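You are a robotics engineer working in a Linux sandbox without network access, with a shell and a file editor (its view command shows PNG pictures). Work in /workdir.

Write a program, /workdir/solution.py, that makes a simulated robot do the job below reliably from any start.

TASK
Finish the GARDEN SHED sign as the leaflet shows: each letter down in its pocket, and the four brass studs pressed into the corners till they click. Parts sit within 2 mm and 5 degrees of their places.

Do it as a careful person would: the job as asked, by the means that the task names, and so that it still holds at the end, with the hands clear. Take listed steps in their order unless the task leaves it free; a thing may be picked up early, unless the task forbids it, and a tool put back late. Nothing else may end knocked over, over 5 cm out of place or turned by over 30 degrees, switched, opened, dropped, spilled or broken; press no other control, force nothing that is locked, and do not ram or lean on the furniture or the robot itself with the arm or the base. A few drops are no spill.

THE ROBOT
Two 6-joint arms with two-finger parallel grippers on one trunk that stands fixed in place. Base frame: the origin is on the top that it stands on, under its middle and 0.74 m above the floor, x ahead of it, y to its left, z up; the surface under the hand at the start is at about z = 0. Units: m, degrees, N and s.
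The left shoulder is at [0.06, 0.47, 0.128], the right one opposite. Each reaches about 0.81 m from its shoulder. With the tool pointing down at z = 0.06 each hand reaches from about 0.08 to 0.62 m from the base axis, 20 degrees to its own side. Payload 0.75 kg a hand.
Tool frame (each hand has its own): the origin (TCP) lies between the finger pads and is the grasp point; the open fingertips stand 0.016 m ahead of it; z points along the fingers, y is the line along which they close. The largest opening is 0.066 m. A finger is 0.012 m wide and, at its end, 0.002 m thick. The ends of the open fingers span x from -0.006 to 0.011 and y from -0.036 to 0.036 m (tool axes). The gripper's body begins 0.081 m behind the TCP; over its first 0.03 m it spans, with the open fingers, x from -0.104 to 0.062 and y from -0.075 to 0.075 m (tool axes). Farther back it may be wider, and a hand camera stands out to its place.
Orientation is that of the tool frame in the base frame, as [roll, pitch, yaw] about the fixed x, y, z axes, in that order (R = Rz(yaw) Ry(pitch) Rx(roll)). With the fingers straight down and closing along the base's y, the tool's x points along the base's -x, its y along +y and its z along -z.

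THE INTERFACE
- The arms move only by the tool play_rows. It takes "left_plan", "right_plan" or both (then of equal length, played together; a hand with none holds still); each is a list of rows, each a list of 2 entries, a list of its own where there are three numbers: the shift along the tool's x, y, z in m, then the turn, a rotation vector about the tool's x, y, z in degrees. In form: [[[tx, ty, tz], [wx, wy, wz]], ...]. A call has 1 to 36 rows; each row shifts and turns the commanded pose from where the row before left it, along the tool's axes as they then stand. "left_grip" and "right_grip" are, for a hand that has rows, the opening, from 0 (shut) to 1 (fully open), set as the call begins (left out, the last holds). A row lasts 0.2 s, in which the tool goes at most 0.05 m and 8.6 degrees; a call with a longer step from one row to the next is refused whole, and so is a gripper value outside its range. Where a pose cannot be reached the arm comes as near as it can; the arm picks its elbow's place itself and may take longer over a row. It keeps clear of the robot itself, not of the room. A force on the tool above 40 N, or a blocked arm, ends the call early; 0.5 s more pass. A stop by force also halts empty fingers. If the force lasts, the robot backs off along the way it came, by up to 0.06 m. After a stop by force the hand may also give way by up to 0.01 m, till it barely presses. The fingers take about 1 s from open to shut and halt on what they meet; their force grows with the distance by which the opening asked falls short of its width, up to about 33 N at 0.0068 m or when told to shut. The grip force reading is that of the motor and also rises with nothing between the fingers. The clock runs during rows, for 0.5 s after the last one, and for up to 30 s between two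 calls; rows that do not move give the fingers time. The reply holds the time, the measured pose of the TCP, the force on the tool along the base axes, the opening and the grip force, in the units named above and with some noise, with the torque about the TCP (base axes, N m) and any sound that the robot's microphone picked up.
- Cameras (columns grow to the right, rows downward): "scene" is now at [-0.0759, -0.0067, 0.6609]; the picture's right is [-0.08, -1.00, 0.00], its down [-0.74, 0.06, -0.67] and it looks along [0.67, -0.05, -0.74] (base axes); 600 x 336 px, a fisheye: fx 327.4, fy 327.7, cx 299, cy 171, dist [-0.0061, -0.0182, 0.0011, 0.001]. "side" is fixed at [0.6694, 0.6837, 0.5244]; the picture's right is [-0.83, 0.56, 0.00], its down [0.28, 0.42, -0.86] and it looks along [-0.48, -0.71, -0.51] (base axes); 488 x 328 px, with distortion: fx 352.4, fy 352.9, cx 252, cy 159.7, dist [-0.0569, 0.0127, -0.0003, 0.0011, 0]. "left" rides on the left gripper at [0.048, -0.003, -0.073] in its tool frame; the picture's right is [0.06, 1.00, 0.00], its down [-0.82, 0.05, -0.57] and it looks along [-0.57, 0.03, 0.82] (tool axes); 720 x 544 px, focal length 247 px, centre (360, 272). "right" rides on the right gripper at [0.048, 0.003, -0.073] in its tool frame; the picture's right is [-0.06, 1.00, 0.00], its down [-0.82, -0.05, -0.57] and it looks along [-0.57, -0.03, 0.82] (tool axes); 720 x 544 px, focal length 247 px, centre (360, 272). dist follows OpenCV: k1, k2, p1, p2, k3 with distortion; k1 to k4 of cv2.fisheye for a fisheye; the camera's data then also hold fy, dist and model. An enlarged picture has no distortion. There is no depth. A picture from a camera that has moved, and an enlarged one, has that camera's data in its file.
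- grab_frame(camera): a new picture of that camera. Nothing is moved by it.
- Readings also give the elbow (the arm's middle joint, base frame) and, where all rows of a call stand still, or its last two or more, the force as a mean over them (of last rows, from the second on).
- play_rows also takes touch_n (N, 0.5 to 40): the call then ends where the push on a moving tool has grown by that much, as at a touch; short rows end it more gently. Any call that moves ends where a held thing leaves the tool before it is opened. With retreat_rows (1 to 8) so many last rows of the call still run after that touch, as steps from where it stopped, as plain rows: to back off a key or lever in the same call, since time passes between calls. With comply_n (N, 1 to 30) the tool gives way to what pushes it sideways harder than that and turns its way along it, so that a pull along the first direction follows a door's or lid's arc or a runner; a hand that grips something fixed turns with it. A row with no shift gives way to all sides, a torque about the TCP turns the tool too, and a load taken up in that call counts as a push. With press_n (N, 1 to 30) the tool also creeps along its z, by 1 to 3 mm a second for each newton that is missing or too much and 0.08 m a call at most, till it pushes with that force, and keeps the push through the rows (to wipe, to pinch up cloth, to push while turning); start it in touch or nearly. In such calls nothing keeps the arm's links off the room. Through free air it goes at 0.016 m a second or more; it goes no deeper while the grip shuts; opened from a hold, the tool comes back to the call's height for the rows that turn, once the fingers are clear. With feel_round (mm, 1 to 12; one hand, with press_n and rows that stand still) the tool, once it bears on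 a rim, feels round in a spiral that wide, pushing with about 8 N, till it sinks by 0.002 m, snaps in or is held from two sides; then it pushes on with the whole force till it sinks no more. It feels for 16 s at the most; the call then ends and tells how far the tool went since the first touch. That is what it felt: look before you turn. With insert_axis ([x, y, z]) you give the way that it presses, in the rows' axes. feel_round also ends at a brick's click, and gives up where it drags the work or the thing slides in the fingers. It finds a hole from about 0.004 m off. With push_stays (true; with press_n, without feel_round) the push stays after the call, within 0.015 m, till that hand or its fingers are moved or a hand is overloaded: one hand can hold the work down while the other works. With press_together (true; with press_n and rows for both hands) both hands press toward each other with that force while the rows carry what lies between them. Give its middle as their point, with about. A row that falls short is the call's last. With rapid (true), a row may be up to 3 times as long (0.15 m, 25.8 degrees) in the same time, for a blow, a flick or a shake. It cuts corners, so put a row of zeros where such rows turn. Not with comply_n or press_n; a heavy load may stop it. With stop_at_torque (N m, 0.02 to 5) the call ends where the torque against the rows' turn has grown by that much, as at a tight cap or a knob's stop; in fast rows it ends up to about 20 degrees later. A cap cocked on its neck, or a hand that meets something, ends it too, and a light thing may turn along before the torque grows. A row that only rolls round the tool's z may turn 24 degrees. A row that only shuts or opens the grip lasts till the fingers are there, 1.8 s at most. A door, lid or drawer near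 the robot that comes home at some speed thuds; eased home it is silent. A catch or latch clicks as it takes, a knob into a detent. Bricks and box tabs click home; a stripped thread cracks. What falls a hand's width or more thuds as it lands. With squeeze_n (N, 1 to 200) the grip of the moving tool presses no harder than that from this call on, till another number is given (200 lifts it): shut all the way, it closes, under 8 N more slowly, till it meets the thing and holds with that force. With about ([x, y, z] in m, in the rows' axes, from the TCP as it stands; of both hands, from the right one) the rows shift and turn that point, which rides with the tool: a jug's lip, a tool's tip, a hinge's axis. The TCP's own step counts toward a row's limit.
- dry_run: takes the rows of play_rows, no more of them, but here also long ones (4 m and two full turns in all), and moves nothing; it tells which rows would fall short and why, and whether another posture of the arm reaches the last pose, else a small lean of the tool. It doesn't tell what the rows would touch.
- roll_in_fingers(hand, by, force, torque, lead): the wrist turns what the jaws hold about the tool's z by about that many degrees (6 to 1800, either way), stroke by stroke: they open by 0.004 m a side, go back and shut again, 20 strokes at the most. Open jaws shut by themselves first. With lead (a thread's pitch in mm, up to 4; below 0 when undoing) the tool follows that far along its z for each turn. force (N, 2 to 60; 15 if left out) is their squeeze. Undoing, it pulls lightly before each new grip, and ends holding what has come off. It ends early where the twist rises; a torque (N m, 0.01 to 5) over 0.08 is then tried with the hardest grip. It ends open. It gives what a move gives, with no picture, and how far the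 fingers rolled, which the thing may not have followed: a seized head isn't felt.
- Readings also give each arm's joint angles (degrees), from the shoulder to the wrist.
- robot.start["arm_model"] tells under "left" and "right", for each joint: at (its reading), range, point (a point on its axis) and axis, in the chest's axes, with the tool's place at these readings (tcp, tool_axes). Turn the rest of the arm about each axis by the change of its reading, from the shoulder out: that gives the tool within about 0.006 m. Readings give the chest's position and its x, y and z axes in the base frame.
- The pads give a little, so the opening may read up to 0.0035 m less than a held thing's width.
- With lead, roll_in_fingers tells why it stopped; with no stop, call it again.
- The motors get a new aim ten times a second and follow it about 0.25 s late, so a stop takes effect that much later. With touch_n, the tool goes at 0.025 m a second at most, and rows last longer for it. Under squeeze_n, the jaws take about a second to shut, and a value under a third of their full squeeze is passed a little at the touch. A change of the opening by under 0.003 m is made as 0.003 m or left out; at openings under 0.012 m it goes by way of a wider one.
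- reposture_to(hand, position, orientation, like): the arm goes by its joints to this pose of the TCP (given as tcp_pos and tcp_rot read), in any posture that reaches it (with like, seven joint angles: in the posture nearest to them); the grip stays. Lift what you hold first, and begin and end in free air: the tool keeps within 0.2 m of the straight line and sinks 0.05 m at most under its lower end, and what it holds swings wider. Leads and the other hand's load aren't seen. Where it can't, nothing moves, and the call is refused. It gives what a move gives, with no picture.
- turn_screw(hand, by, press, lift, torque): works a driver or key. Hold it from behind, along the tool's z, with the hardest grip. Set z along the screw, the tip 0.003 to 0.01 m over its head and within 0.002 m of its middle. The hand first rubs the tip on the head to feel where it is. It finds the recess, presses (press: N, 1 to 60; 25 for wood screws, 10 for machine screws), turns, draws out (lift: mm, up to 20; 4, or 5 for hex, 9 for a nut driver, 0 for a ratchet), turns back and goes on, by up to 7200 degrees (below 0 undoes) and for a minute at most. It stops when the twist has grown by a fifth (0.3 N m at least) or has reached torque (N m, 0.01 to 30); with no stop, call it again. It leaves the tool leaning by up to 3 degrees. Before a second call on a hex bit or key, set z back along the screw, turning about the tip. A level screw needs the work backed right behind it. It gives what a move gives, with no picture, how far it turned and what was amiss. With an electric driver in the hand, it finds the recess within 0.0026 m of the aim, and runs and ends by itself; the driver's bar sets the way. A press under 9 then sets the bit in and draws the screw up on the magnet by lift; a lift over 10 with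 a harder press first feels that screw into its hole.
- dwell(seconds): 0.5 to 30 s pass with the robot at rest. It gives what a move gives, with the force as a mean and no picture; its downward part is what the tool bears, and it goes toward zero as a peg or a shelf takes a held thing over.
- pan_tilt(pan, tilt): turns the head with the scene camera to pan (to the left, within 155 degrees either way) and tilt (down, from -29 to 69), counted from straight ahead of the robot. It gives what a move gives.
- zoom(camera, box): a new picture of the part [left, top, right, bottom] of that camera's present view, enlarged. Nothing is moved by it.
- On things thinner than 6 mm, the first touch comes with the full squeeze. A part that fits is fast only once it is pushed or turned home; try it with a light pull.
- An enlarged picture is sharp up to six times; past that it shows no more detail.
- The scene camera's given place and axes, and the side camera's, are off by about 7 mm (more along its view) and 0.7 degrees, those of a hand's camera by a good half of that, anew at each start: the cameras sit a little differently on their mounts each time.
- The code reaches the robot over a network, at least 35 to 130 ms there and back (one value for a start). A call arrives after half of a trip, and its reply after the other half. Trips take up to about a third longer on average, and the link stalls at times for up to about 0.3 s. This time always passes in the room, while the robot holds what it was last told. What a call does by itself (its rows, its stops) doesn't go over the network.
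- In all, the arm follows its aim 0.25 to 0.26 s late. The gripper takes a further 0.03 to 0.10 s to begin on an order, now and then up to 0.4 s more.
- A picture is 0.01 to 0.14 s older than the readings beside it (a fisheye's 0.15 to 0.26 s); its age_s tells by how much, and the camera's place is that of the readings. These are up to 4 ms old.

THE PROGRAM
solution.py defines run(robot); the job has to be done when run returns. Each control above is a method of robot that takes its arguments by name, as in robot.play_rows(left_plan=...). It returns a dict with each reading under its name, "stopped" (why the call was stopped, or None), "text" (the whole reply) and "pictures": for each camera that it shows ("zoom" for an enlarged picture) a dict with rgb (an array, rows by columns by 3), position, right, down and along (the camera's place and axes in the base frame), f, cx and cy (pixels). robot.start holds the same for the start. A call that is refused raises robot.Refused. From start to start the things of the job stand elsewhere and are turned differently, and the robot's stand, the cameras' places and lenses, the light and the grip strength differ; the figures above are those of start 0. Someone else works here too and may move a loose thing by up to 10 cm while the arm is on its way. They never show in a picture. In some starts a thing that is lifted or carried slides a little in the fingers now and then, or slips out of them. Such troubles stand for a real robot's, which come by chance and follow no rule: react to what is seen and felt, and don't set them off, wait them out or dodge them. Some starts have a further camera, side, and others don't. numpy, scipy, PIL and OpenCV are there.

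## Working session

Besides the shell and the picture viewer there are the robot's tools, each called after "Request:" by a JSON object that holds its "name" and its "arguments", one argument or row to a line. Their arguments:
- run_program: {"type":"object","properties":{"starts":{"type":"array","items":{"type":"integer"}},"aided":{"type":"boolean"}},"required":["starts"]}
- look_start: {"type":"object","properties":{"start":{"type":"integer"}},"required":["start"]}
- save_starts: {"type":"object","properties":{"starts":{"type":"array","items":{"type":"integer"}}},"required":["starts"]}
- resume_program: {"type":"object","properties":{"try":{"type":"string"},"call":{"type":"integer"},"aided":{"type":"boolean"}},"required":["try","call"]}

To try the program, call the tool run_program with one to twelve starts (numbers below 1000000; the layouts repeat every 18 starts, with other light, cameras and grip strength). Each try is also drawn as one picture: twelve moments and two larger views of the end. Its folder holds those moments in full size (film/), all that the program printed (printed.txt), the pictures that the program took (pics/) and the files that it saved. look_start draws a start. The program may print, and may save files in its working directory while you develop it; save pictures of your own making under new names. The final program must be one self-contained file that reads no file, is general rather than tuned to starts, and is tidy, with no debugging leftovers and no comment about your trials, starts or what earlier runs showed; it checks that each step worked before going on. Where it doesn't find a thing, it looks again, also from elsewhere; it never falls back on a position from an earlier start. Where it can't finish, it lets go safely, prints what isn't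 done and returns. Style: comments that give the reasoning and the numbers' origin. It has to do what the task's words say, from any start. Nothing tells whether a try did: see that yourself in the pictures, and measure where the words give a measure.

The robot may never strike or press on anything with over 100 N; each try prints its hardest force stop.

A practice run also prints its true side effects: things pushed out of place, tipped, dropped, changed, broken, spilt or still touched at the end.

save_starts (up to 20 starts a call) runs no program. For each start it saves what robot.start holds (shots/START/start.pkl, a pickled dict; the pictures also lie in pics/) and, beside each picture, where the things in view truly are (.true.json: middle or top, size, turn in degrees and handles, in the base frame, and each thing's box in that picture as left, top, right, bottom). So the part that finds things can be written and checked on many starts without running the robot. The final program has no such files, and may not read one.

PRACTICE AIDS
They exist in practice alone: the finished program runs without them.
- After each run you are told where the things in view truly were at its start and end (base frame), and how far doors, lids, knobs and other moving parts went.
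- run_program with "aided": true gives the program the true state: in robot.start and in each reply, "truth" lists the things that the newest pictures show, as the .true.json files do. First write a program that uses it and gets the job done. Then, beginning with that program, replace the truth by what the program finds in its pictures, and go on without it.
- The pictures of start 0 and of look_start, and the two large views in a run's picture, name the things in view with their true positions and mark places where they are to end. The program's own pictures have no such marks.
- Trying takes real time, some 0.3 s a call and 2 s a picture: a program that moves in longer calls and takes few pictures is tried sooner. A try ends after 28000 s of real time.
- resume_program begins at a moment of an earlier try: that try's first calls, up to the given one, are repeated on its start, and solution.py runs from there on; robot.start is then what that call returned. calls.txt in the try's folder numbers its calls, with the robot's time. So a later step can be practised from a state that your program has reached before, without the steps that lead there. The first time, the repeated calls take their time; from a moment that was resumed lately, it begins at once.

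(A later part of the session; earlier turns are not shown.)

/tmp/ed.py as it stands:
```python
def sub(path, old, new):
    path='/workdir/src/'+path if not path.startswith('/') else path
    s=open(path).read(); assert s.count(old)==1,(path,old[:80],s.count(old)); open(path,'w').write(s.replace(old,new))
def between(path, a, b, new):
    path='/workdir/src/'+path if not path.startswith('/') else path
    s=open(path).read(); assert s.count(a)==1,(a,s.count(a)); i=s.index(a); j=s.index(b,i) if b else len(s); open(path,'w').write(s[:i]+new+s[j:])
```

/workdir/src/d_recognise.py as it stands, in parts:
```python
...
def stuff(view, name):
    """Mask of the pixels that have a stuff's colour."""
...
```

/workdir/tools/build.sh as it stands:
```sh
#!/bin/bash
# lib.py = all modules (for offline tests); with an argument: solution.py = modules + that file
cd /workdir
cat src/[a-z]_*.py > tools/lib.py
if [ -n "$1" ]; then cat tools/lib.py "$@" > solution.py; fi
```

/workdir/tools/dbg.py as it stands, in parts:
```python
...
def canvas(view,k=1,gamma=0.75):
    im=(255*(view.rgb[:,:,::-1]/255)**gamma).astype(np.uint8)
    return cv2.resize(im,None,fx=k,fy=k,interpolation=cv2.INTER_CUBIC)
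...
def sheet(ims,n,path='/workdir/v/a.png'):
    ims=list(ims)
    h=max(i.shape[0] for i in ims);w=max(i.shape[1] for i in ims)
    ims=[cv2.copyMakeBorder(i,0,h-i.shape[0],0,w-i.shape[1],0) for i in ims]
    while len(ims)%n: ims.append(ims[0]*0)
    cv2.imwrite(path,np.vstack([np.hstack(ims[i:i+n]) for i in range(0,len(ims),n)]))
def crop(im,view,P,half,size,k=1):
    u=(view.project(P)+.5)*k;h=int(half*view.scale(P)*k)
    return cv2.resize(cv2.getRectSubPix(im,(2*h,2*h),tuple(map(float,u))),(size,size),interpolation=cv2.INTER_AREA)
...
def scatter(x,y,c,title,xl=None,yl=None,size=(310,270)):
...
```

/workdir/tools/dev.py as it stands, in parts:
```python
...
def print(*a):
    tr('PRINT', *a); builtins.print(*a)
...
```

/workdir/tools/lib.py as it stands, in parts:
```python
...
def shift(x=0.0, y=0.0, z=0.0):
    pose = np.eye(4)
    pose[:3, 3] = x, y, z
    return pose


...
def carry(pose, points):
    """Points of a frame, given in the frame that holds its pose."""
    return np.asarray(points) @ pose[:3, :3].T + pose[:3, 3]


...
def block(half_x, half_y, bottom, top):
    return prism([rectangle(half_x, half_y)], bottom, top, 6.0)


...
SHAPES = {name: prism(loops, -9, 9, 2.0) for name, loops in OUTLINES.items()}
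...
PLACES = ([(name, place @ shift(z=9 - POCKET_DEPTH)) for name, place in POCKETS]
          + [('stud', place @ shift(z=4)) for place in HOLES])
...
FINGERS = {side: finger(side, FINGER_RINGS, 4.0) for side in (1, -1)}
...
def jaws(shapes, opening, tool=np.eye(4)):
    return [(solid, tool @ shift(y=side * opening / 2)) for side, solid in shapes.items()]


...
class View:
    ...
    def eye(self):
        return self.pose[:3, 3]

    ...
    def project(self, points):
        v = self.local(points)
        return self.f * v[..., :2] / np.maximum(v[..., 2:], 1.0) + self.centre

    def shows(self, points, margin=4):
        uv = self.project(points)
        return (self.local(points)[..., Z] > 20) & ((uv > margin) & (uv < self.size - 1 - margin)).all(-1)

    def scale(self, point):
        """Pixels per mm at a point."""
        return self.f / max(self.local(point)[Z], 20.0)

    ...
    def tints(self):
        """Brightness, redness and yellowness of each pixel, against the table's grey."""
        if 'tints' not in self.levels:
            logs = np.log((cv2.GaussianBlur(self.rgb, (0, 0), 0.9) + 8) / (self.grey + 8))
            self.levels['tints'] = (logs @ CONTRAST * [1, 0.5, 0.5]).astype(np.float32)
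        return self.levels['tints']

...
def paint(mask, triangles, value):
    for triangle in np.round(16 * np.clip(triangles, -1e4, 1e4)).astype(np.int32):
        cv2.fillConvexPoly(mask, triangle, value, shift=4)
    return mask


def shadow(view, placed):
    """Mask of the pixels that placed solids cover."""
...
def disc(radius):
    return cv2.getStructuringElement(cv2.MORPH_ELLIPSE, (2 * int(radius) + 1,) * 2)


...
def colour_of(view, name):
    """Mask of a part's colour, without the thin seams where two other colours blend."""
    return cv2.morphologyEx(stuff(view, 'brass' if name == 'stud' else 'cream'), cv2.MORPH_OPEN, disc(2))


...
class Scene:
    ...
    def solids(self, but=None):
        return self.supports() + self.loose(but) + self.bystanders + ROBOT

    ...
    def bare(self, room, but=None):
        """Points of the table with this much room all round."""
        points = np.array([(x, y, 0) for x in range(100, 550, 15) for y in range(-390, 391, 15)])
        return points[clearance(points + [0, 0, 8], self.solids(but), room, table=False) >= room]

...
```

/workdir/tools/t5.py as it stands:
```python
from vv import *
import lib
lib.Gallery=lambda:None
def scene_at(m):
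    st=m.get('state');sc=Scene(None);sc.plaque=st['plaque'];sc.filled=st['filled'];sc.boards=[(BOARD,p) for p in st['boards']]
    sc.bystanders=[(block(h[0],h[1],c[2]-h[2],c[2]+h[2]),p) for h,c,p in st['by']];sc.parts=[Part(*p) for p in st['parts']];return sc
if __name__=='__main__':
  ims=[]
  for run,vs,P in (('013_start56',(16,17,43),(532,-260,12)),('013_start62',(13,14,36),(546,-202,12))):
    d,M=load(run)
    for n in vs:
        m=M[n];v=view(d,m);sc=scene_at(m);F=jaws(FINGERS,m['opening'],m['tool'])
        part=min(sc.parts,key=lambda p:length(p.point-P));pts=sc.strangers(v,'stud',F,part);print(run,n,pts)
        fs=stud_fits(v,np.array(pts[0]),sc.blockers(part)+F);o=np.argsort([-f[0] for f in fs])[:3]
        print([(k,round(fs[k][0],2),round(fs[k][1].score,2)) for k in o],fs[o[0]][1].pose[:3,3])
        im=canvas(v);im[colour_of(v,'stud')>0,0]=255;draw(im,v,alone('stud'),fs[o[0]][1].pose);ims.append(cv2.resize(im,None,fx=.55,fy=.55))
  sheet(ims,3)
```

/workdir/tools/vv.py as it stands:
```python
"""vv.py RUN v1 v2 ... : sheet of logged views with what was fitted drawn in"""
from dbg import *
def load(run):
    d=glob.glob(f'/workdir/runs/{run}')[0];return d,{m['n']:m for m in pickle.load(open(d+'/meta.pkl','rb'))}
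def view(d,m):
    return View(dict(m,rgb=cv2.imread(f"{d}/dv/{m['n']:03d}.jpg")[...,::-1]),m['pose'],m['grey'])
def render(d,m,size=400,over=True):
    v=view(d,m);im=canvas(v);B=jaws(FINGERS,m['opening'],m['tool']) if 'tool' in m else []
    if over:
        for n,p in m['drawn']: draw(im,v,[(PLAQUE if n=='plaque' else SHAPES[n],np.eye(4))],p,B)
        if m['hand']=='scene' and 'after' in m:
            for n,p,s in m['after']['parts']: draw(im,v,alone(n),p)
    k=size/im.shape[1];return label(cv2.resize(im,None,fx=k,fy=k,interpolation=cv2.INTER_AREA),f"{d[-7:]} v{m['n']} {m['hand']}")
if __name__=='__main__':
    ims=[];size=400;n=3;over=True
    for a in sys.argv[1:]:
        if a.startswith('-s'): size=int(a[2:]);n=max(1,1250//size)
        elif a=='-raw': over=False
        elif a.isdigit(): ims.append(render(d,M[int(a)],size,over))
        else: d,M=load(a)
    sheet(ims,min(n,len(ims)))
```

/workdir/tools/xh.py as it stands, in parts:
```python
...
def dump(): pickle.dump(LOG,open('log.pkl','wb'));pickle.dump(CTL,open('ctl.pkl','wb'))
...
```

```bash
cd /workdir && cat > tools/t6.py <<'E'
from t5 import *
d,M=load('015_start70');ims=[]
for n in (50,106):
    m=M[n];v=view(d,m);sc=scene_at(m);print(v.grey)
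    im=canvas(v,gamma=1);c=colour_of(v,'A');im2=im.copy();im2[c>0]=(255,0,255)
    P=sc.plaque[:3,3]
    ims+=[crop(im,v,P,190,600)[130:470],crop(im2,v,P,190,600)[130:470]]
    for k in sorted(sc.filled):
        name,place=PLACES[k];ins=shadow(v,[(SHAPES[name],sc.plaque@place)])>0
        print(n,name,(c[ins]>0).mean().round(2),'rgb',np.median(v.rgb[ins],0),'tints',np.percentile(v.tints()[ins],[25,50,75],axis=0).round(2).tolist())
sheet(ims,2)
E
python tools/t6.py
```

```text
[155.  151.5 143.5]
50 G 0.45 rgb [202. 199. 175.] tints [[-0.59, -0.01, 0.06], [0.14, 0.0, 0.09], [0.39, 0.02, 0.24]]
50 A 0.37 rgb [145. 140. 116.] tints [[-0.66, -0.03, 0.05], [-0.06, 0.0, 0.11], [0.39, 0.01, 0.25]]
[154.5 151.  143. ]
106 G 0.47 rgb [209. 206. 181.] tints [[-0.59, -0.01, 0.06], [0.17, 0.0, 0.09], [0.4, 0.02, 0.23]]
106 A 0.48 rgb [211.5 207.  183. ] tints [[-0.64, -0.01, 0.05], [0.17, 0.0, 0.08], [0.4, 0.02, 0.25]]
106 R 0.41 rgb [203.5 198.5 177. ] tints [[-0.67, -0.01, 0.05], [0.15, -0.0, 0.07], [0.41, 0.01, 0.25]]
106 D 0.33 rgb [203. 200. 178.] tints [[-0.68, -0.02, 0.04], [0.16, -0.0, 0.06], [0.41, 0.01, 0.23]]
106 E 0.34 rgb [229.5 225.  204. ] tints [[-0.54, -0.02, 0.03], [0.27, -0.0, 0.05], [0.41, 0.0, 0.19]]
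106 N 0.41 rgb [219. 214. 195.] tints [[-0.52, -0.02, 0.03], [0.22, -0.0, 0.05], [0.42, 0.01, 0.2]]
```

View /workdir/v/a.png

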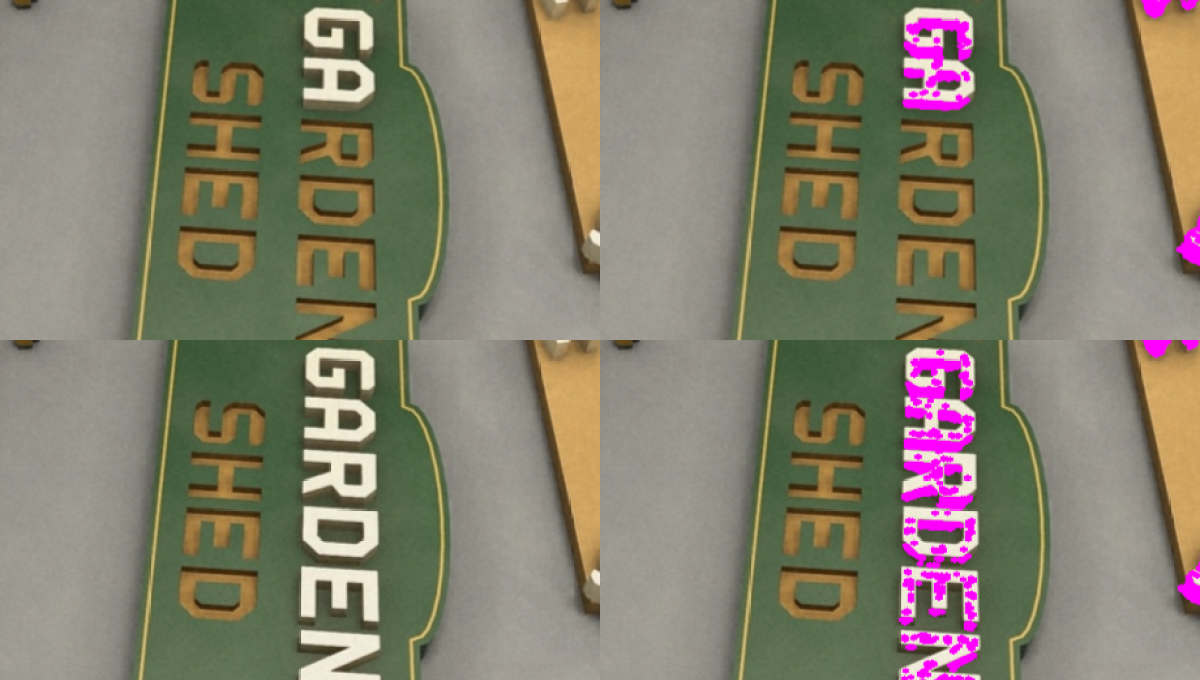

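```bash
cd /workdir && grep -v "refit\|  move\|plaque \[\|grip\|bear\|stops so far\|route\|taken" runs/015_start70/trace.txt | cut -c1-190 | sed -n 36,110p
```

```text
 216    349 v67  SURVEY [318.9 -74.7 27.0 t0 az0 h176] filled 3 new:  gone: [] real 399
 216    349 v67  TAKE left N [369.7 189.0 26.0 t0 az0 h107] q [-38.  25.  92. -12.  71. 126.] room [9.48]
 223    363 v69  INSERT left N 5 lean 16 q [-74.  42.  62.  -5.  61.  19.]
 260    402 v80      held changed [ 0.22  0.04 -0.24 -0.37  3.01 -0.04]
 269    409 v85    IN proud -0.6 snapped False
 275    415 v86  SURVEY [318.9 -74.7 27.0 t0 az0 h176] filled 3 new: N?[210.7 -91.0 27.5 t1 az115 h175] gone: [] real 490
 277    419 v87  STUDY N [210.7 -91.0 27.5 t1 az115 h175] -> N[210.2 -90.4 28.4 t1 az-170 h176]
 283    424 v88  SURVEY [318.9 -74.7 27.0 t0 az0 h176] filled 4 new:  gone: [] real 501
 283    424 v88  TAKE right D [439.5 -330.0 25.9 t0 az0 h-96] q [ 19.  17. 104.   2.  60. -68.] room [9.41]
 290    436 v90  INSERT right D 3 lean 1 q [56. 23. 94.  2. 65. 57.]
 304    451 v96    IN proud 0.0 snapped False
 310    456 v97  SURVEY [318.9 -74.8 27.0 t0 az0 h176] filled 5 new:  gone: [] real 545
 310    456 v97  TAKE right E [278.6 -342.6 26.0 t0 az0 h129] q [ 28.  -8. 138.   1.  51.  75.] room [9.5]
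 317    468 v99  INSERT right E 4 lean 1 q [ 62.  19. 101.   2.  61.  62.]
 331    481 v105   IN proud -0.4 snapped False
 337    486 v106 SURVEY [318.9 -74.8 27.0 t0 az0 h176] filled 4 new: D?[253.0 -94.3 49.5 t59 az-4 h-84] D?[298.3 -98.4 24.6 t2 az130 h175] gone: [] real 586
 339    491 v107 STUDY D [298.3 -98.4 24.6 t2 az130 h175] -> D[294.3 -97.4 29.0 t7 az-11 h176]
 341    497 v108 STUDY D [253.0 -94.3 49.5 t59 az-4 h-84] -> E[252.2 -93.0 28.4 t0 az-113 h176]
 341    497 v108 PRESS right 3 lean 0 q [ 59.  20.  96.   2.  65. -94.]
 347    506 v109   pressed False
 355    513 v112 SURVEY [318.9 -74.8 27.0 t0 az0 h176] filled 5 new:  gone: [] real 616
 359    513 v113 SURVEY [318.9 -74.8 27.0 t0 az0 h176] filled 5 new:  gone: [] real 621
 359    513 v113 TAKE left E [369.4 254.1 26.1 t0 az0 h-5] q [-31.  27.  91.  -8.  81. -27.] room [9.58]
 366    525 v115 INSERT left E 4 lean 21 q [-80.  54.  40.  21.  80.  99.]
 395    561 v124     held changed [ 0.7   0.08 -5.01  0.08 -0.36 -0.42]
 405    573 v126     held changed [ 1.31  0.02 -3.92  0.01 -0.02 -0.01]
 415    584 v128     held changed [  2.93  -0.02 -10.3    0.22  -0.05   0.23]
 421    591 v129 PRINT Trying again: the left arm was stopped: stopped in row 4 (left hand): the force on the tool passed its limit at 42 N (the readings are from after the stop); the comman
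 428    601 v130 SURVEY [318.9 -74.8 27.0 t0 az0 h176] filled 5 new:  gone: [] real 848
 428    601 v130 PUT left E [100.0 -75.0 17.8 t40 az84 h-96] lean 19 q [-86.  36.  78.  -3.  46.   9.]
 430    608 v131     held changed [-7.07  0.01 -4.16 -1.72 29.9  -0.47]
 430    608 v131 PRINT Trying again: the left wrist would have to turn past its end
 437    616 v132 SURVEY [318.9 -74.8 27.0 t0 az0 h176] filled 4 new: N?[211.5 -91.3 26.0 t2 az115 h175] gone: [] real 884
 437    616 v132 PUT left E [144.5 120.3 25.0 t9 az-40 h-29] lean 0 q [-78.  14. 114.   1.  51. -51.]
 442    625 v133 PRINT Trying again: the left arm was stopped: stopped in row 1 (left hand): the force on the tool passed its limit at 53 N (the readings are from after the stop); the comman
 450    633 v134 SURVEY [318.9 -74.8 27.0 t0 az0 h176] filled 4 new: E?[139.3 123.5 17.6 t20 az42 h-34] gone: [] real 914
 452    638 v135 STUDY N [211.5 -91.3 26.0 t2 az115 h175] -> N[209.9 -90.3 27.8 t1 az111 h-4]
 456    646 v136 STUDY E [139.3 123.5 17.6 t20 az42 h-34] -> E[136.2 122.3 9.0 t0 az0 h-29]
 462    652 v137 SURVEY [318.9 -74.8 27.0 t0 az0 h176] filled 5 new: E[145.9 129.8 9.0 t0 az0 h-30] gone: ['E'] real 938
 462    652 v137 TAKE right E [145.9 129.8 9.0 t0 az0 h-30] q [74. 53. 46. 24. 77. 95.] room [9.5]
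 464    658 v138 PRINT Trying again: the E is not where it was
 472    667 v139 SURVEY [318.9 -74.8 27.0 t0 az0 h176] filled 5 new: E?[139.3 123.6 17.6 t20 az42 h-34] gone: [] real 958
 474    672 v140 STUDY E [139.3 123.6 17.6 t20 az42 h-34] -> E[136.2 122.2 9.1 t0 az0 h-29]
 474    672 v140 TAKE right E [136.2 122.2 9.1 t0 az0 h-29] q [ 77.  52.  46.  16.  78. -79.] room [9.61]
 484    690 v142 INSERT right E 4 lean 15 q [ 69.  16. 106. -16.  55.  80.]
 498    707 v147     held changed [-0.55  0.02 -0.95 -0.04 -5.23 -0.11]
 504    713 v150 PRINT Trying again: the E did not stay in its place
 510    718 v151 SURVEY [318.9 -74.8 27.0 t0 az0 h176] filled 5 new: E?[259.7 -96.1 35.9 t0 az0 h175] gone: [] real 1043
 512    722 v152 STUDY E [259.7 -96.1 35.9 t0 az0 h175] -> E[253.1 -93.8 36.1 t0 az0 h176]
 512    722 v152 TAKE right E [253.1 -93.8 36.1 t0 az0 h176] q [ 62.  18. 100.   1.  63.  63.] room [9.59]
 520    733 v154 INSERT right E 4 lean 0 q [ 62.  19. 100.   1.  61.  63.]
 531    745 v157     held changed [ 0.4  -0.02 -6.9   1.37  0.13  0.24]
 539    754 v158 PRINT Trying again: the right arm was stopped: stopped in row 4 (right hand): the force on the tool passed its limit at 40 N (the readings are from after the stop); the comm
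 546    760 v159 SURVEY [318.9 -74.8 27.0 t0 az0 h176] filled 5 new:  gone: [] real 1136
 546    760 v159 PUT right E [100.0 -75.0 14.3 t20 az12 h-168] lean 20 q [ 74.  22. 103.  22.  65.  48.]
 554    774 v161 STUDY E [100.0 -75.0 14.3 t20 az12 h-168] -> E[95.9 -77.6 9.1 t0 az0 h-169]
 554    774 v161 TAKE right E [95.9 -77.6 9.1 t0 az0 h-169] q [ 84.  16. 109.   1.  56.  70.] room [7.77]
 561    783 v163 PUT right E [100.0 -75.0 14.3 t20 az12 h-168] lean 21 q [ 74.  23. 101.  21.  67.  49.]
 569    793 v165 STUDY E [100.0 -75.0 14.3 t20 az12 h-168] -> E[95.8 -76.3 8.9 t0 az0 h-168]
 569    793 v165 TAKE right E [95.8 -76.3 8.9 t0 az0 h-168] q [ 80.  18. 106.   9.  59.  61.] room [9.42]
 576    802 v167 INSERT right E 4 lean 8 q [58. 21. 97.  9. 66. 56.]
 587    815 v170     held changed [ 1.62 -0.02 -7.7   0.85  0.11 -0.12]
 595    824 v171 PRINT Trying again: the right arm was stopped: stopped in row 4 (right hand): the force on the tool passed its limit at 40 N (the readings are from after the stop); the comm
 602    830 v172 SURVEY [319.0 -74.7 27.0 t0 az0 h176] filled 4 new: N?[210.9 -90.9 27.2 t2 az115 h-5] gone: [] real 1260
 602    830 v172 PUT right E [100.2 -165.0 14.5 t20 az-33 h-30] lean 12 q [ 75.   2. 132.  18.  46. -91.]
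 607    841 v173 PRINT Trying again: the right arm was stopped: stopped in row 1 (right hand): the force on the tool passed its limit at 51 N (the readings are from after the stop); the comm
 614    850 v174 SURVEY [319.0 -74.6 27.0 t0 az0 h176] filled 4 new: E[95.8 -168.8 9.0 t0 az0 h-32] gone: [] real 1282
 614    850 v174 PUT right E [100.0 -75.8 14.9 t20 az-95 h-90] lean 12 q [ 83.  11. 119.   4.  39. -12.]
 626    868 v176 SURVEY [319.0 -74.6 27.0 t0 az0 h176] filled 4 new:  gone: ['E'] real 1298
 628    872 v177 STUDY N [210.9 -90.9 27.2 t2 az115 h-5] -> N[210.1 -90.3 28.0 t1 az124 h-4]
 634    877 v178 SURVEY [319.0 -74.7 27.0 t0 az0 h176] filled 5 new:  gone: [] real 1308
 634    877 v178 TAKE right H [475.3 -270.7 26.0 t0 az0 h102] q [24. 26. 89.  1. 65.  9.] room [9.52]
 641    887 v180 PUT right H [100.0 -75.0 16.3 t20 az-6 h-96] lean 19 q [  74.   19.  107.   23.   60. -115.]
 650    907 v182 STUDY H [100.0 -75.0 16.3 t20 az-6 h-96] -> H[102.7 -74.6 8.9 t0 az0 h-96]
 650    907 v182 TAKE right H [102.7 -74.6 8.9 t0 az0 h-96] q [ 83.  17. 108.   1.  56.  86.] room [9.41]
```

```bash
cd /workdir && for s in 76 84; do grep -B7 -A9 "PRINT Trying" runs/015_start$s/trace.txt | cut -c1-170; echo; done; sed -n '/^ 437 /,/^ 443 /p' runs/015_start70/trace.txt | grep -v "so far" | cut -c1-150
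```

```text
 586    763 v194   route stud [461.6 292.4 20.4 t0 az135 h-0] cost 1.19 left 18.0 lean 0
 586    763 v194   route stud [453.9 371.7 20.1 t0 az148 h1] cost 1.35 left 18.0 lean 0
 586    763 v194 TAKE left stud [461.6 292.4 20.4 t0 az135 h140] q [-24.  28.  88.  -2.  67.  16.] room [1.36]
 588    768 v195     refit stud 0.94 n46 [ 0.18 -0.09 -0.9   0.02 -0.08  0.62]
 590    771 v195       move 35 err [ 0.17 -0.37 -0.01] F [2.  0.  3.9]
 591    772 v195       grip 0 16.7
 592    775 v195    ! stopped in row 7 (left hand): the held thing left the tool; the commanded pose is now the measured one stopped in row 7 (left hand): the held thing 
 592    775 v195 PRINT Trying again: the left arm was stopped: stopped in row 7 (left hand): the held thing left the tool; the commanded pose is now the measured one
 593    776 v195       grip 6.0 6.1
 600    782 v196 SURVEY [347.0 3.1 27.0 t0 az0 h-169] filled 11 new: stud?[464.0 296.0 12.0 t0 az0 h0] gone: [] real 1139
 604    791 v198 STUDY stud [464.0 296.0 12.0 t0 az0 h0] -> stud[460.9 292.4 20.4 t0 az172 h1]
 604    791 v198   route stud [551.5 -334.4 9.0 t90 az146 h-27] cost 3.06 right 18.0 lean 23
 604    791 v198   route stud [453.9 371.7 20.1 t0 az148 h1] cost 1.35 left 18.0 lean 0
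 604    791 v198   route stud [460.9 292.4 20.4 t0 az172 h1] cost 1.16 left 18.0 lean 0
 604    791 v198 TAKE left stud [460.9 292.4 20.4 t0 az172 h171] q [-24.  28.  88.  -2.  67. -16.] room [1.4]
 606    798 v199     refit stud 0.94 n46 [ 0.48  0.1  -0.76 -0.02 -0.05 -0.2 ]
 608    801 v199       move 35 err [-0.24  0.67 -0.22] F [1.8 0.3 4.5]

 580    820 v184     refit stud 0.87 n105 [-0.43  0.57 -1.55  0.08 -0.34  0.03]
 582    823 v184       move 35 err [-0.24  0.28  0.29] F [1.4 2.6 2.2]
 583    824 v184       grip 0 16.7
 585    826 v185     refit stud 0.80 n119 [ 0.42  0.05 -0.29  0.42  0.32 -0.31]
 585    826 v185   taken w 16.7 vs plan [-0.92 -0.04 -0.17 -0.76  0.17 -0.09]
 585    826 v185 PUT right stud [130.0 -75.0 9.6 t54 az0 h0] lean 14 q [ 90.  20. 106. -17.  55. 103.]
 586    830 v185    ! stopped in row 11 (right hand): the held thing left the tool; the commanded pose is now the measured one stopped in row 11 (right hand): the held th
 586    830 v185 PRINT Trying again: the right arm was stopped: stopped in row 11 (right hand): the held thing left the tool; the commanded pose is now the measured one
 587    831 v185       grip 6.0 6.0
 594    838 v186 SURVEY [348.4 -90.3 27.0 t0 az0 h174] filled 13 new: stud?[106.0 -74.0 12.0 t0 az0 h0] gone: [] real 1156
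 598    846 v188 STUDY stud [106.0 -74.0 12.0 t0 az0 h0] -> stud[110.3 -75.6 9.3 t48 az172 h172]
 598    846 v188   route stud [110.3 -75.6 9.3 t48 az172 h172] cost 1.48 right 18.0 lean 10
 598    846 v188 TAKE right stud [110.3 -75.6 9.3 t48 az172 h172] q [ 91.  20. 105. -13.  56. 109.] room [6.47]
 600    850 v189     refit stud 0.98 n73 [ 1.05 -0.28 -1.97  0.02  0.13  0.22]
 602    854 v189       move 35 err [-0.67 -0.18  0.55] F [0.  1.1 2.3]
 603    854 v189       grip 0 16.5
 605    856 v190     refit stud 0.98 n57 [-0.05  0.04  0.66  0.    0.68 -0.26]

 437    616 v132 SURVEY [318.9 -74.8 27.0 t0 az0 h176] filled 4 new: N?[211.5 -91.3 26.0 t2 az115 h175] gone: [] real 884
 437    616 v132 PUT left E [144.5 120.3 25.0 t9 az-40 h-29] lean 0 q [-78.  14. 114.   1.  51. -51.]
 439    622 v133     refit E 0.76 n190 [ 0.15 -0.03  0.15 -0.25  0.38  0.12]
 441    624 v133       move 25 err [-2.16  2.38  1.82] F [-3.   8.9 28. ]
 442    625 v133 PRINT Trying again: the left arm was stopped: stopped in row 1 (left hand): the force on the tool passed its limit at 53 N (the readi
```

```bash
cd /workdir && cat > tools/t7.py <<'E'
from t5 import *
rows={'scene':[], 'hand':[]};tab={'scene':[], 'hand':[]};cov=[]
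for d in sorted(glob.glob('/workdir/runs/01[35]_*')):
    d,M=load(d.split('/')[-1]);sv=[m for m in M.values() if m['hand']=='scene' and 'after' in m]
    hv=[m for m in M.values() if m['hand']!='scene' and m['grey'] is not None and len(m['state']['filled'])>3 and m['f']<300]
    for kind,ms in (('scene',[sv[0],sv[-1]]),('hand',hv[::max(1,len(hv)//4)])):
      for m in ms:
        v=view(d,m);m=dict(m,state=m.get('after',m['state']));sc=scene_at(m);T=v.tints()
        F=shadow(v,jaws(FINGERS,m['opening']-0,m['tool'])+[(block(30,30,-30,30),m['tool']@shift(z=16))]) if kind=='hand' else np.zeros(T.shape[:2],np.uint8)
        L=[(n,sc.plaque@p) for k,(n,p) in enumerate(PLACES) if k in sc.filled and n!='stud']+[(p.name,p.pose) for p in sc.parts if p.sure and p.name!='stud' and kind=='scene']
        for n,p in L:
            tri=SHAPES[n].triangles;top=tri[(tri[...,2]==9).all(1)];w=carry(p,top)
            if not v.shows(w).all(): continue
            mask=cv2.erode(paint(np.zeros_like(F),v.project(w),1),disc(1.8*v.scale(p[:3,3])))&(1-F)
            i=np.argwhere(mask)[::25]
            if len(i): rows[kind].append(np.c_[cv2.GaussianBlur(v.rgb,(0,0),.9)[i[:,0],i[:,1]],T[i[:,0],i[:,1]]])
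        pts=sc.bare(35);pts=pts[v.shows(pts)];u,w=v.project(pts).astype(int).T;ok=(shadow(v,sc.solids()[:-3])|F)[w,u]==0
        tab[kind].append(np.c_[v.rgb[w,u],T[w,u]][ok])
pickle.dump((rows,tab),open('/tmp/cream.pkl','wb'))
ims=[]
for kind in rows:
    a=np.vstack(rows[kind]);b=np.vstack(tab[kind]);print(len(a),len(b));a=a[::max(1,len(a)//9000)];b=b[::max(1,len(b)//9000)]
    c=np.r_[np.ones(len(a)),np.zeros(len(b))];x=np.vstack([a,b]);o=np.random.permutation(len(x));x=x[o];c=c[o]
    ims+=[scatter(x[:,0],x[:,5],c,kind+' yellow vs R',(95,255),(-.12,.28),(410,330)),scatter(x[:,3],x[:,5],c,'yellow vs bright',(-.6,1),(-.12,.28),(410,330)),scatter(x[:,0],x[:,4],c,'red vs R',(95,255),(-.15,.25),(410,330))]
sheet(ims,3)
E
python tools/t7.py
```

```text
14770 24430
20528 5844
```

View /workdir/v/a.png

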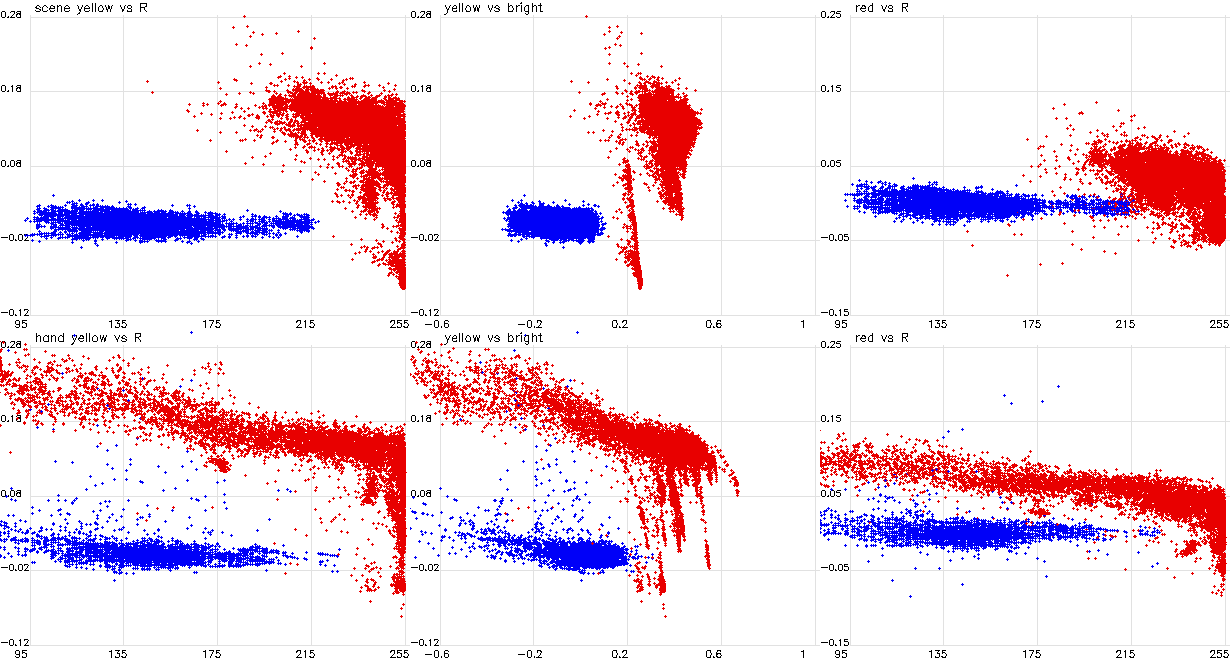

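```bash
cd /tmp && cat > e3.py <<'E'
from ed import *
between('d_recognise.py','''    # Where the picture is burnt out it''','''    return mask.astype''','''    # Where the picture is burnt out it shows no tint any more. That happens to pale things, and
    # to flat brass that mirrors the lamp, which keeps only a seam of its colour.
    bright, red, yellow = np.moveaxis(view.tints(), 2, 0)
    burnt = (bright > np.where(view.rgb[..., 0] > 226, 0.17, 0.3)) & (red < 0.12)
    if name in ('cream', 'paper'):
        mask |= burnt & (yellow < 0.3)
    elif name == 'brass':
        mask |= burnt & (cv2.dilate(mask.astype(np.uint8), disc(4 * view.f / view.eye[Z])) > 0)
''')
E
python e3.py; cd /workdir; tools/build.sh; python tools/t5.py | cut -c1-170 | sed 's/np.int64//g;s/np.float64//g'; cat > tools/t8.py <<'E'
from t5 import *
R=[]
for d in sorted(glob.glob('/workdir/runs/01[35]_*')):
    d,M=load(d.split('/')[-1]);sv=[m for m in M.values() if m['hand']=='scene' and 'after' in m]
    for m in [sv[0],sv[len(sv)//2],sv[-1]]:
        v=view(d,m);m=dict(m,state=m['after']);sc=scene_at(m);T=v.tints()
        if '015_start70' in d and m is not sv[0] and len(sc.filled)>0: 
            if m['n']!=sv[-1]['n']: continue
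            sc.filled=set(range(14))
        C={n:colour_of(v,n) for n in('A','stud')};G=stuff(v,'green');W=stuff(v,'wood')
        for k,(n,p) in enumerate(PLACES):
            ins=shadow(v,[(SHAPES[n],sc.plaque@p)])>0
            if ins.sum(): R.append((n=='stud',k in sc.filled,C['stud' if n=='stud' else 'A'][ins].mean(),G[ins].mean(),(G|W)[ins].mean()))
            else: print('unseen',d,k)
R=np.array(R,float)
for s in(0,1):
    for f in(0,1):
        a=R[(R[:,0]==s)&(R[:,1]==f)];print('stud' if s else 'letter','filled' if f else 'empty',len(a),[np.percentile(a[:,j],[0,2,50,98,100]).round(2).tolist() for j in(2,3,4)])
E
python tools/t8.py
```

```text
013_start56 16 [array([ 534., -262.,   12.])]
[((1), (0.16), (0.76)), ((0), (0.03), (0.77)), ((4), (0.01), (0.7))] [ 533.7  -262.94 
013_start56 17 [array([ 534., -262.,   12.])]
[((1), (0.07), (0.82)), ((0), (-0.08), (0.89)), ((10), (-0.17), (0.73))] [ 534.26 -262
013_start56 43 [array([ 536., -264.,   12.])]
[((1), (0.07), (0.83)), ((0), (-0.14), (0.85)), ((10), (-0.24), (0.69))] [ 534.54 -262
013_start62 13 [array([ 550., -204.,   12.])]
[((0), (0.01), (0.76)), ((1), (0.0), (0.68)), ((9), (0.0), (0.67))] [ 549.75 -203.75  
013_start62 14 [array([ 550., -204.,   12.])]
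[((1), (0.12), (0.81)), ((0), (-0.06), (0.86)), ((10), (-0.12), (0.74))] [ 549.13 -203
013_start62 36 [array([ 550., -204.,   12.])]
[((1), (0.13), (0.82)), ((0), (-0.07), (0.85)), ((10), (-0.14), (0.72))] [ 549.16 -203
letter empty 309 [[0.0, 0.0, 0.0, 0.1, 0.13], [0.18, 0.23, 0.33, 0.43, 0.44], [0.62, 0.65, 0.71, 0.75, 0.78]]
letter filled 401 [[0.52, 0.55, 0.82, 0.94, 0.98], [0.0, 0.02, 0.08, 0.17, 0.19], [0.0, 0.02, 0.08, 0.17, 0.19]]
stud empty 190 [[0.0, 0.0, 0.0, 0.0, 0.0], [0.71, 0.72, 0.78, 0.86, 0.87], [0.72, 0.73, 0.81, 0.89, 0.89]]
stud filled 94 [[0.4, 0.43, 0.6, 0.69, 0.71], [0.0, 0.0, 0.08, 0.16, 0.16], [0.0, 0.01, 0.1, 0.21, 0.21]]
```

```bash
cd /workdir && grep -v "refit\|plaque \[\|grip\|bear" runs/015_start56/trace.txt | awk '/TAKE .* stud/{c++} c>=3 && c<=5' | cut -c1-170 | head -30; echo; grep -h -A3 "PUT" runs/015_*/trace.txt | grep "move 25" | sed 's/.*err //' | tr -d '[]F' | awk '{print $3, $6}' | sort -n | awk '{a[NR]=$0} END{for(i=1;i<=NR;i+=4) printf "%s | ", a[i]}'; echo; grep -h -B1 -A1 "bear" runs/015_*/trace.txt | grep -c bear;  for s in 56 59 68 76; do grep -h "bear\|pressed" runs/015_start$s/trace.txt | sed 's/.*bear.*F//;s/.*pressed/P/' | tr '\n' ' '; echo; done
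```

```text
 571    792 v183 TAKE left stud [477.4 356.7 9.0 t90 az-82 h-78] q [-24.  34.  84.  19.  75.  52.] room [5.2]
 575    803 v184       move 35 err [ 1.36 -1.04  1.02] F [ 1.5 -0.7  2.1]
 578    806 v185   taken w 16.6 vs plan [ 0.91 -0.   -0.73  0.52 -1.97 -0.34]
 578    806 v185 PUT left stud [130.0 0.0 9.6 t54 az0 h0] lean 12 q [-85.  31.  87.  12.  62. -90.]
 582    816 v186       move 25 err [0.72 1.13 0.1 ] F [ 1.  -1.1  2.6]
 592    844 v188 STUDY stud [130.0 0.0 9.6 t54 az0 h0] -> stud[125.2 4.7 9.3 t48 az22 h22]
 592    844 v188   route stud [534.1 -262.7 7.9 t180 az115 h-179] cost 7.84 right 18.0 lean 38
 592    844 v188   route stud [125.2 4.7 9.3 t48 az22 h22] cost 0.91 right 18.0 lean 25
 592    844 v188 TAKE right stud [125.2 4.7 9.3 t48 az22 h22] q [  74.   44.   66.   17.   87. -133.] room [5.4]
 599    863 v189       move 35 err [-0.43 -1.8  -3.83] F [3.6 9.5 1.2]
 602    866 v190   taken w 16.6 vs plan [ 0.74  0.01 -4.91  0.46 -0.03 -0.76]
 602    866 v190 PUT right stud [130.0 -75.0 10.3 t36 az0 h0] lean 13 q [  74.   23.  102.   12.   61. -114.]
 606    874 v191       move 25 err [-0.87 -0.15  0.98] F [-0.5 -0.5  3.8]
 616    902 v193 STUDY stud [130.0 -75.0 10.3 t36 az0 h0] -> stud[154.2 -74.2 8.1 t180 az-10 h-179]
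 616    902 v193   route stud [534.1 -262.7 7.9 t180 az115 h-179] cost 7.90 right 18.0 lean 38
 616    902 v193   route stud [154.2 -74.2 8.1 t180 az-10 h-179] cost 7.92 right 18.0 lean 38
 616    902 v193 TAKE right stud [534.1 -262.7 7.9 t180 az115 h-69] q [10. 47. 66. 35. 79. 67.] room [3.27]
 621    919 v194       move 35 err [-0.63 -1.43 -2.98] F [ 8.6 -0.1 -1.2]
 624    922 v195   taken w 16.5 vs plan [ 2.16  0.   -2.11  0.13  0.29 -0.12]
 624    922 v195 PUT right stud [130.0 75.0 9.5 t98 az132 h132] lean 45 q [  69.   37.   88.   54.   49. -101.]
 629    935 v196       move 25 err [0.47 0.55 1.84] F [-2.3 -8.2  5.3]
 639    962 v198 STUDY stud [130.0 75.0 9.5 t98 az132 h132] -> stud[129.5 72.7 8.9 t90 az132 h118]
 639    962 v198   route stud [154.2 -74.2 8.1 t180 az-10 h-179] cost 7.92 right 18.0 lean 38
 639    962 v198   route stud [129.5 72.7 8.9 t90 az132 h118] cost 3.11 left 18.0 lean 15

-0.29 2.3 | 0.24 1.2 | 0.61 6.1 | 0.98 3.8 | 1.27 3.6 | 1.44 6.7 | 1.58 4.8 | 1.65 13.2 | 1.7 12.5 | 1.84 5.5 | 1.91 6.5 | 2.11 4.2 | 2.57 5.9 | 3. 15.9 | 
126
 [ 1.8 -3.3  3.1]  [ 3.1 -9.3  9.1]  [ 2.  -5.1  8.7]  [ 3.8 -8.8 14.6]  [ 1.1 -1.9 13.1]  [ 3.1 -7.3 15.5]  [  3.5 -10.2  21.3] P True P True P True  [ 1.6  0.9 11.6]  [-3.5 -5.2 13.3]  [-0.2 -0.5 16. ]  [ 5.6  5.1 18.4] P True 
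 [-3.5 -3.2 19.8] P True  [-2.4  1.6 15. ]  [-2.4  1.2 16. ]  [ 4.2 -5.4 19.5] P True  [-0.7  0.6 19.2]  [-2.  -1.9 18.8]  [-0.3  2.1 21.5] P True  [8.1 5.9 5.8]  [-0.8  0.   7.3]  [2.8 3.3 8.8]  [ 1.3  2.4 11.3]  [ 8.8  7.4 15.3]  [ 9.9  8.8 18.5] P True 
 [-2.9 -3.4 14.8]  [-3.2 -3.  19.5]  [-0.8  0.  19.8] P True  [ 0.7 -2.7 14.2]  [ 2.2  3.5 18.5] P True  [-3.7 -2.9  8.9]  [ 2.   0.9 14.3]  [ 3.   1.8 18.8]  [ 1.8  0.3 19.9]  [ 4.2  2.9 29.3] P True  [0.3 1.  8.7]  [-2.1 -2.8 12.1] P True 
 [-2.1 -4.7 15.6]  [-1.  -2.7 22.1]  [-1.8 -4.1 23.5] P True  [-1.5 -0.6 11.4]  [-0.4 -1.4 20. ] P True  [-0.3  1.8 10.1]  [-3.3  1.8 11.5]  [-2.4  2.1 15. ] P True  [-1.1  0.9 10.1]  [-3.  -0.8 12.7]  [-1.5  0.5 15.1] P True 
```

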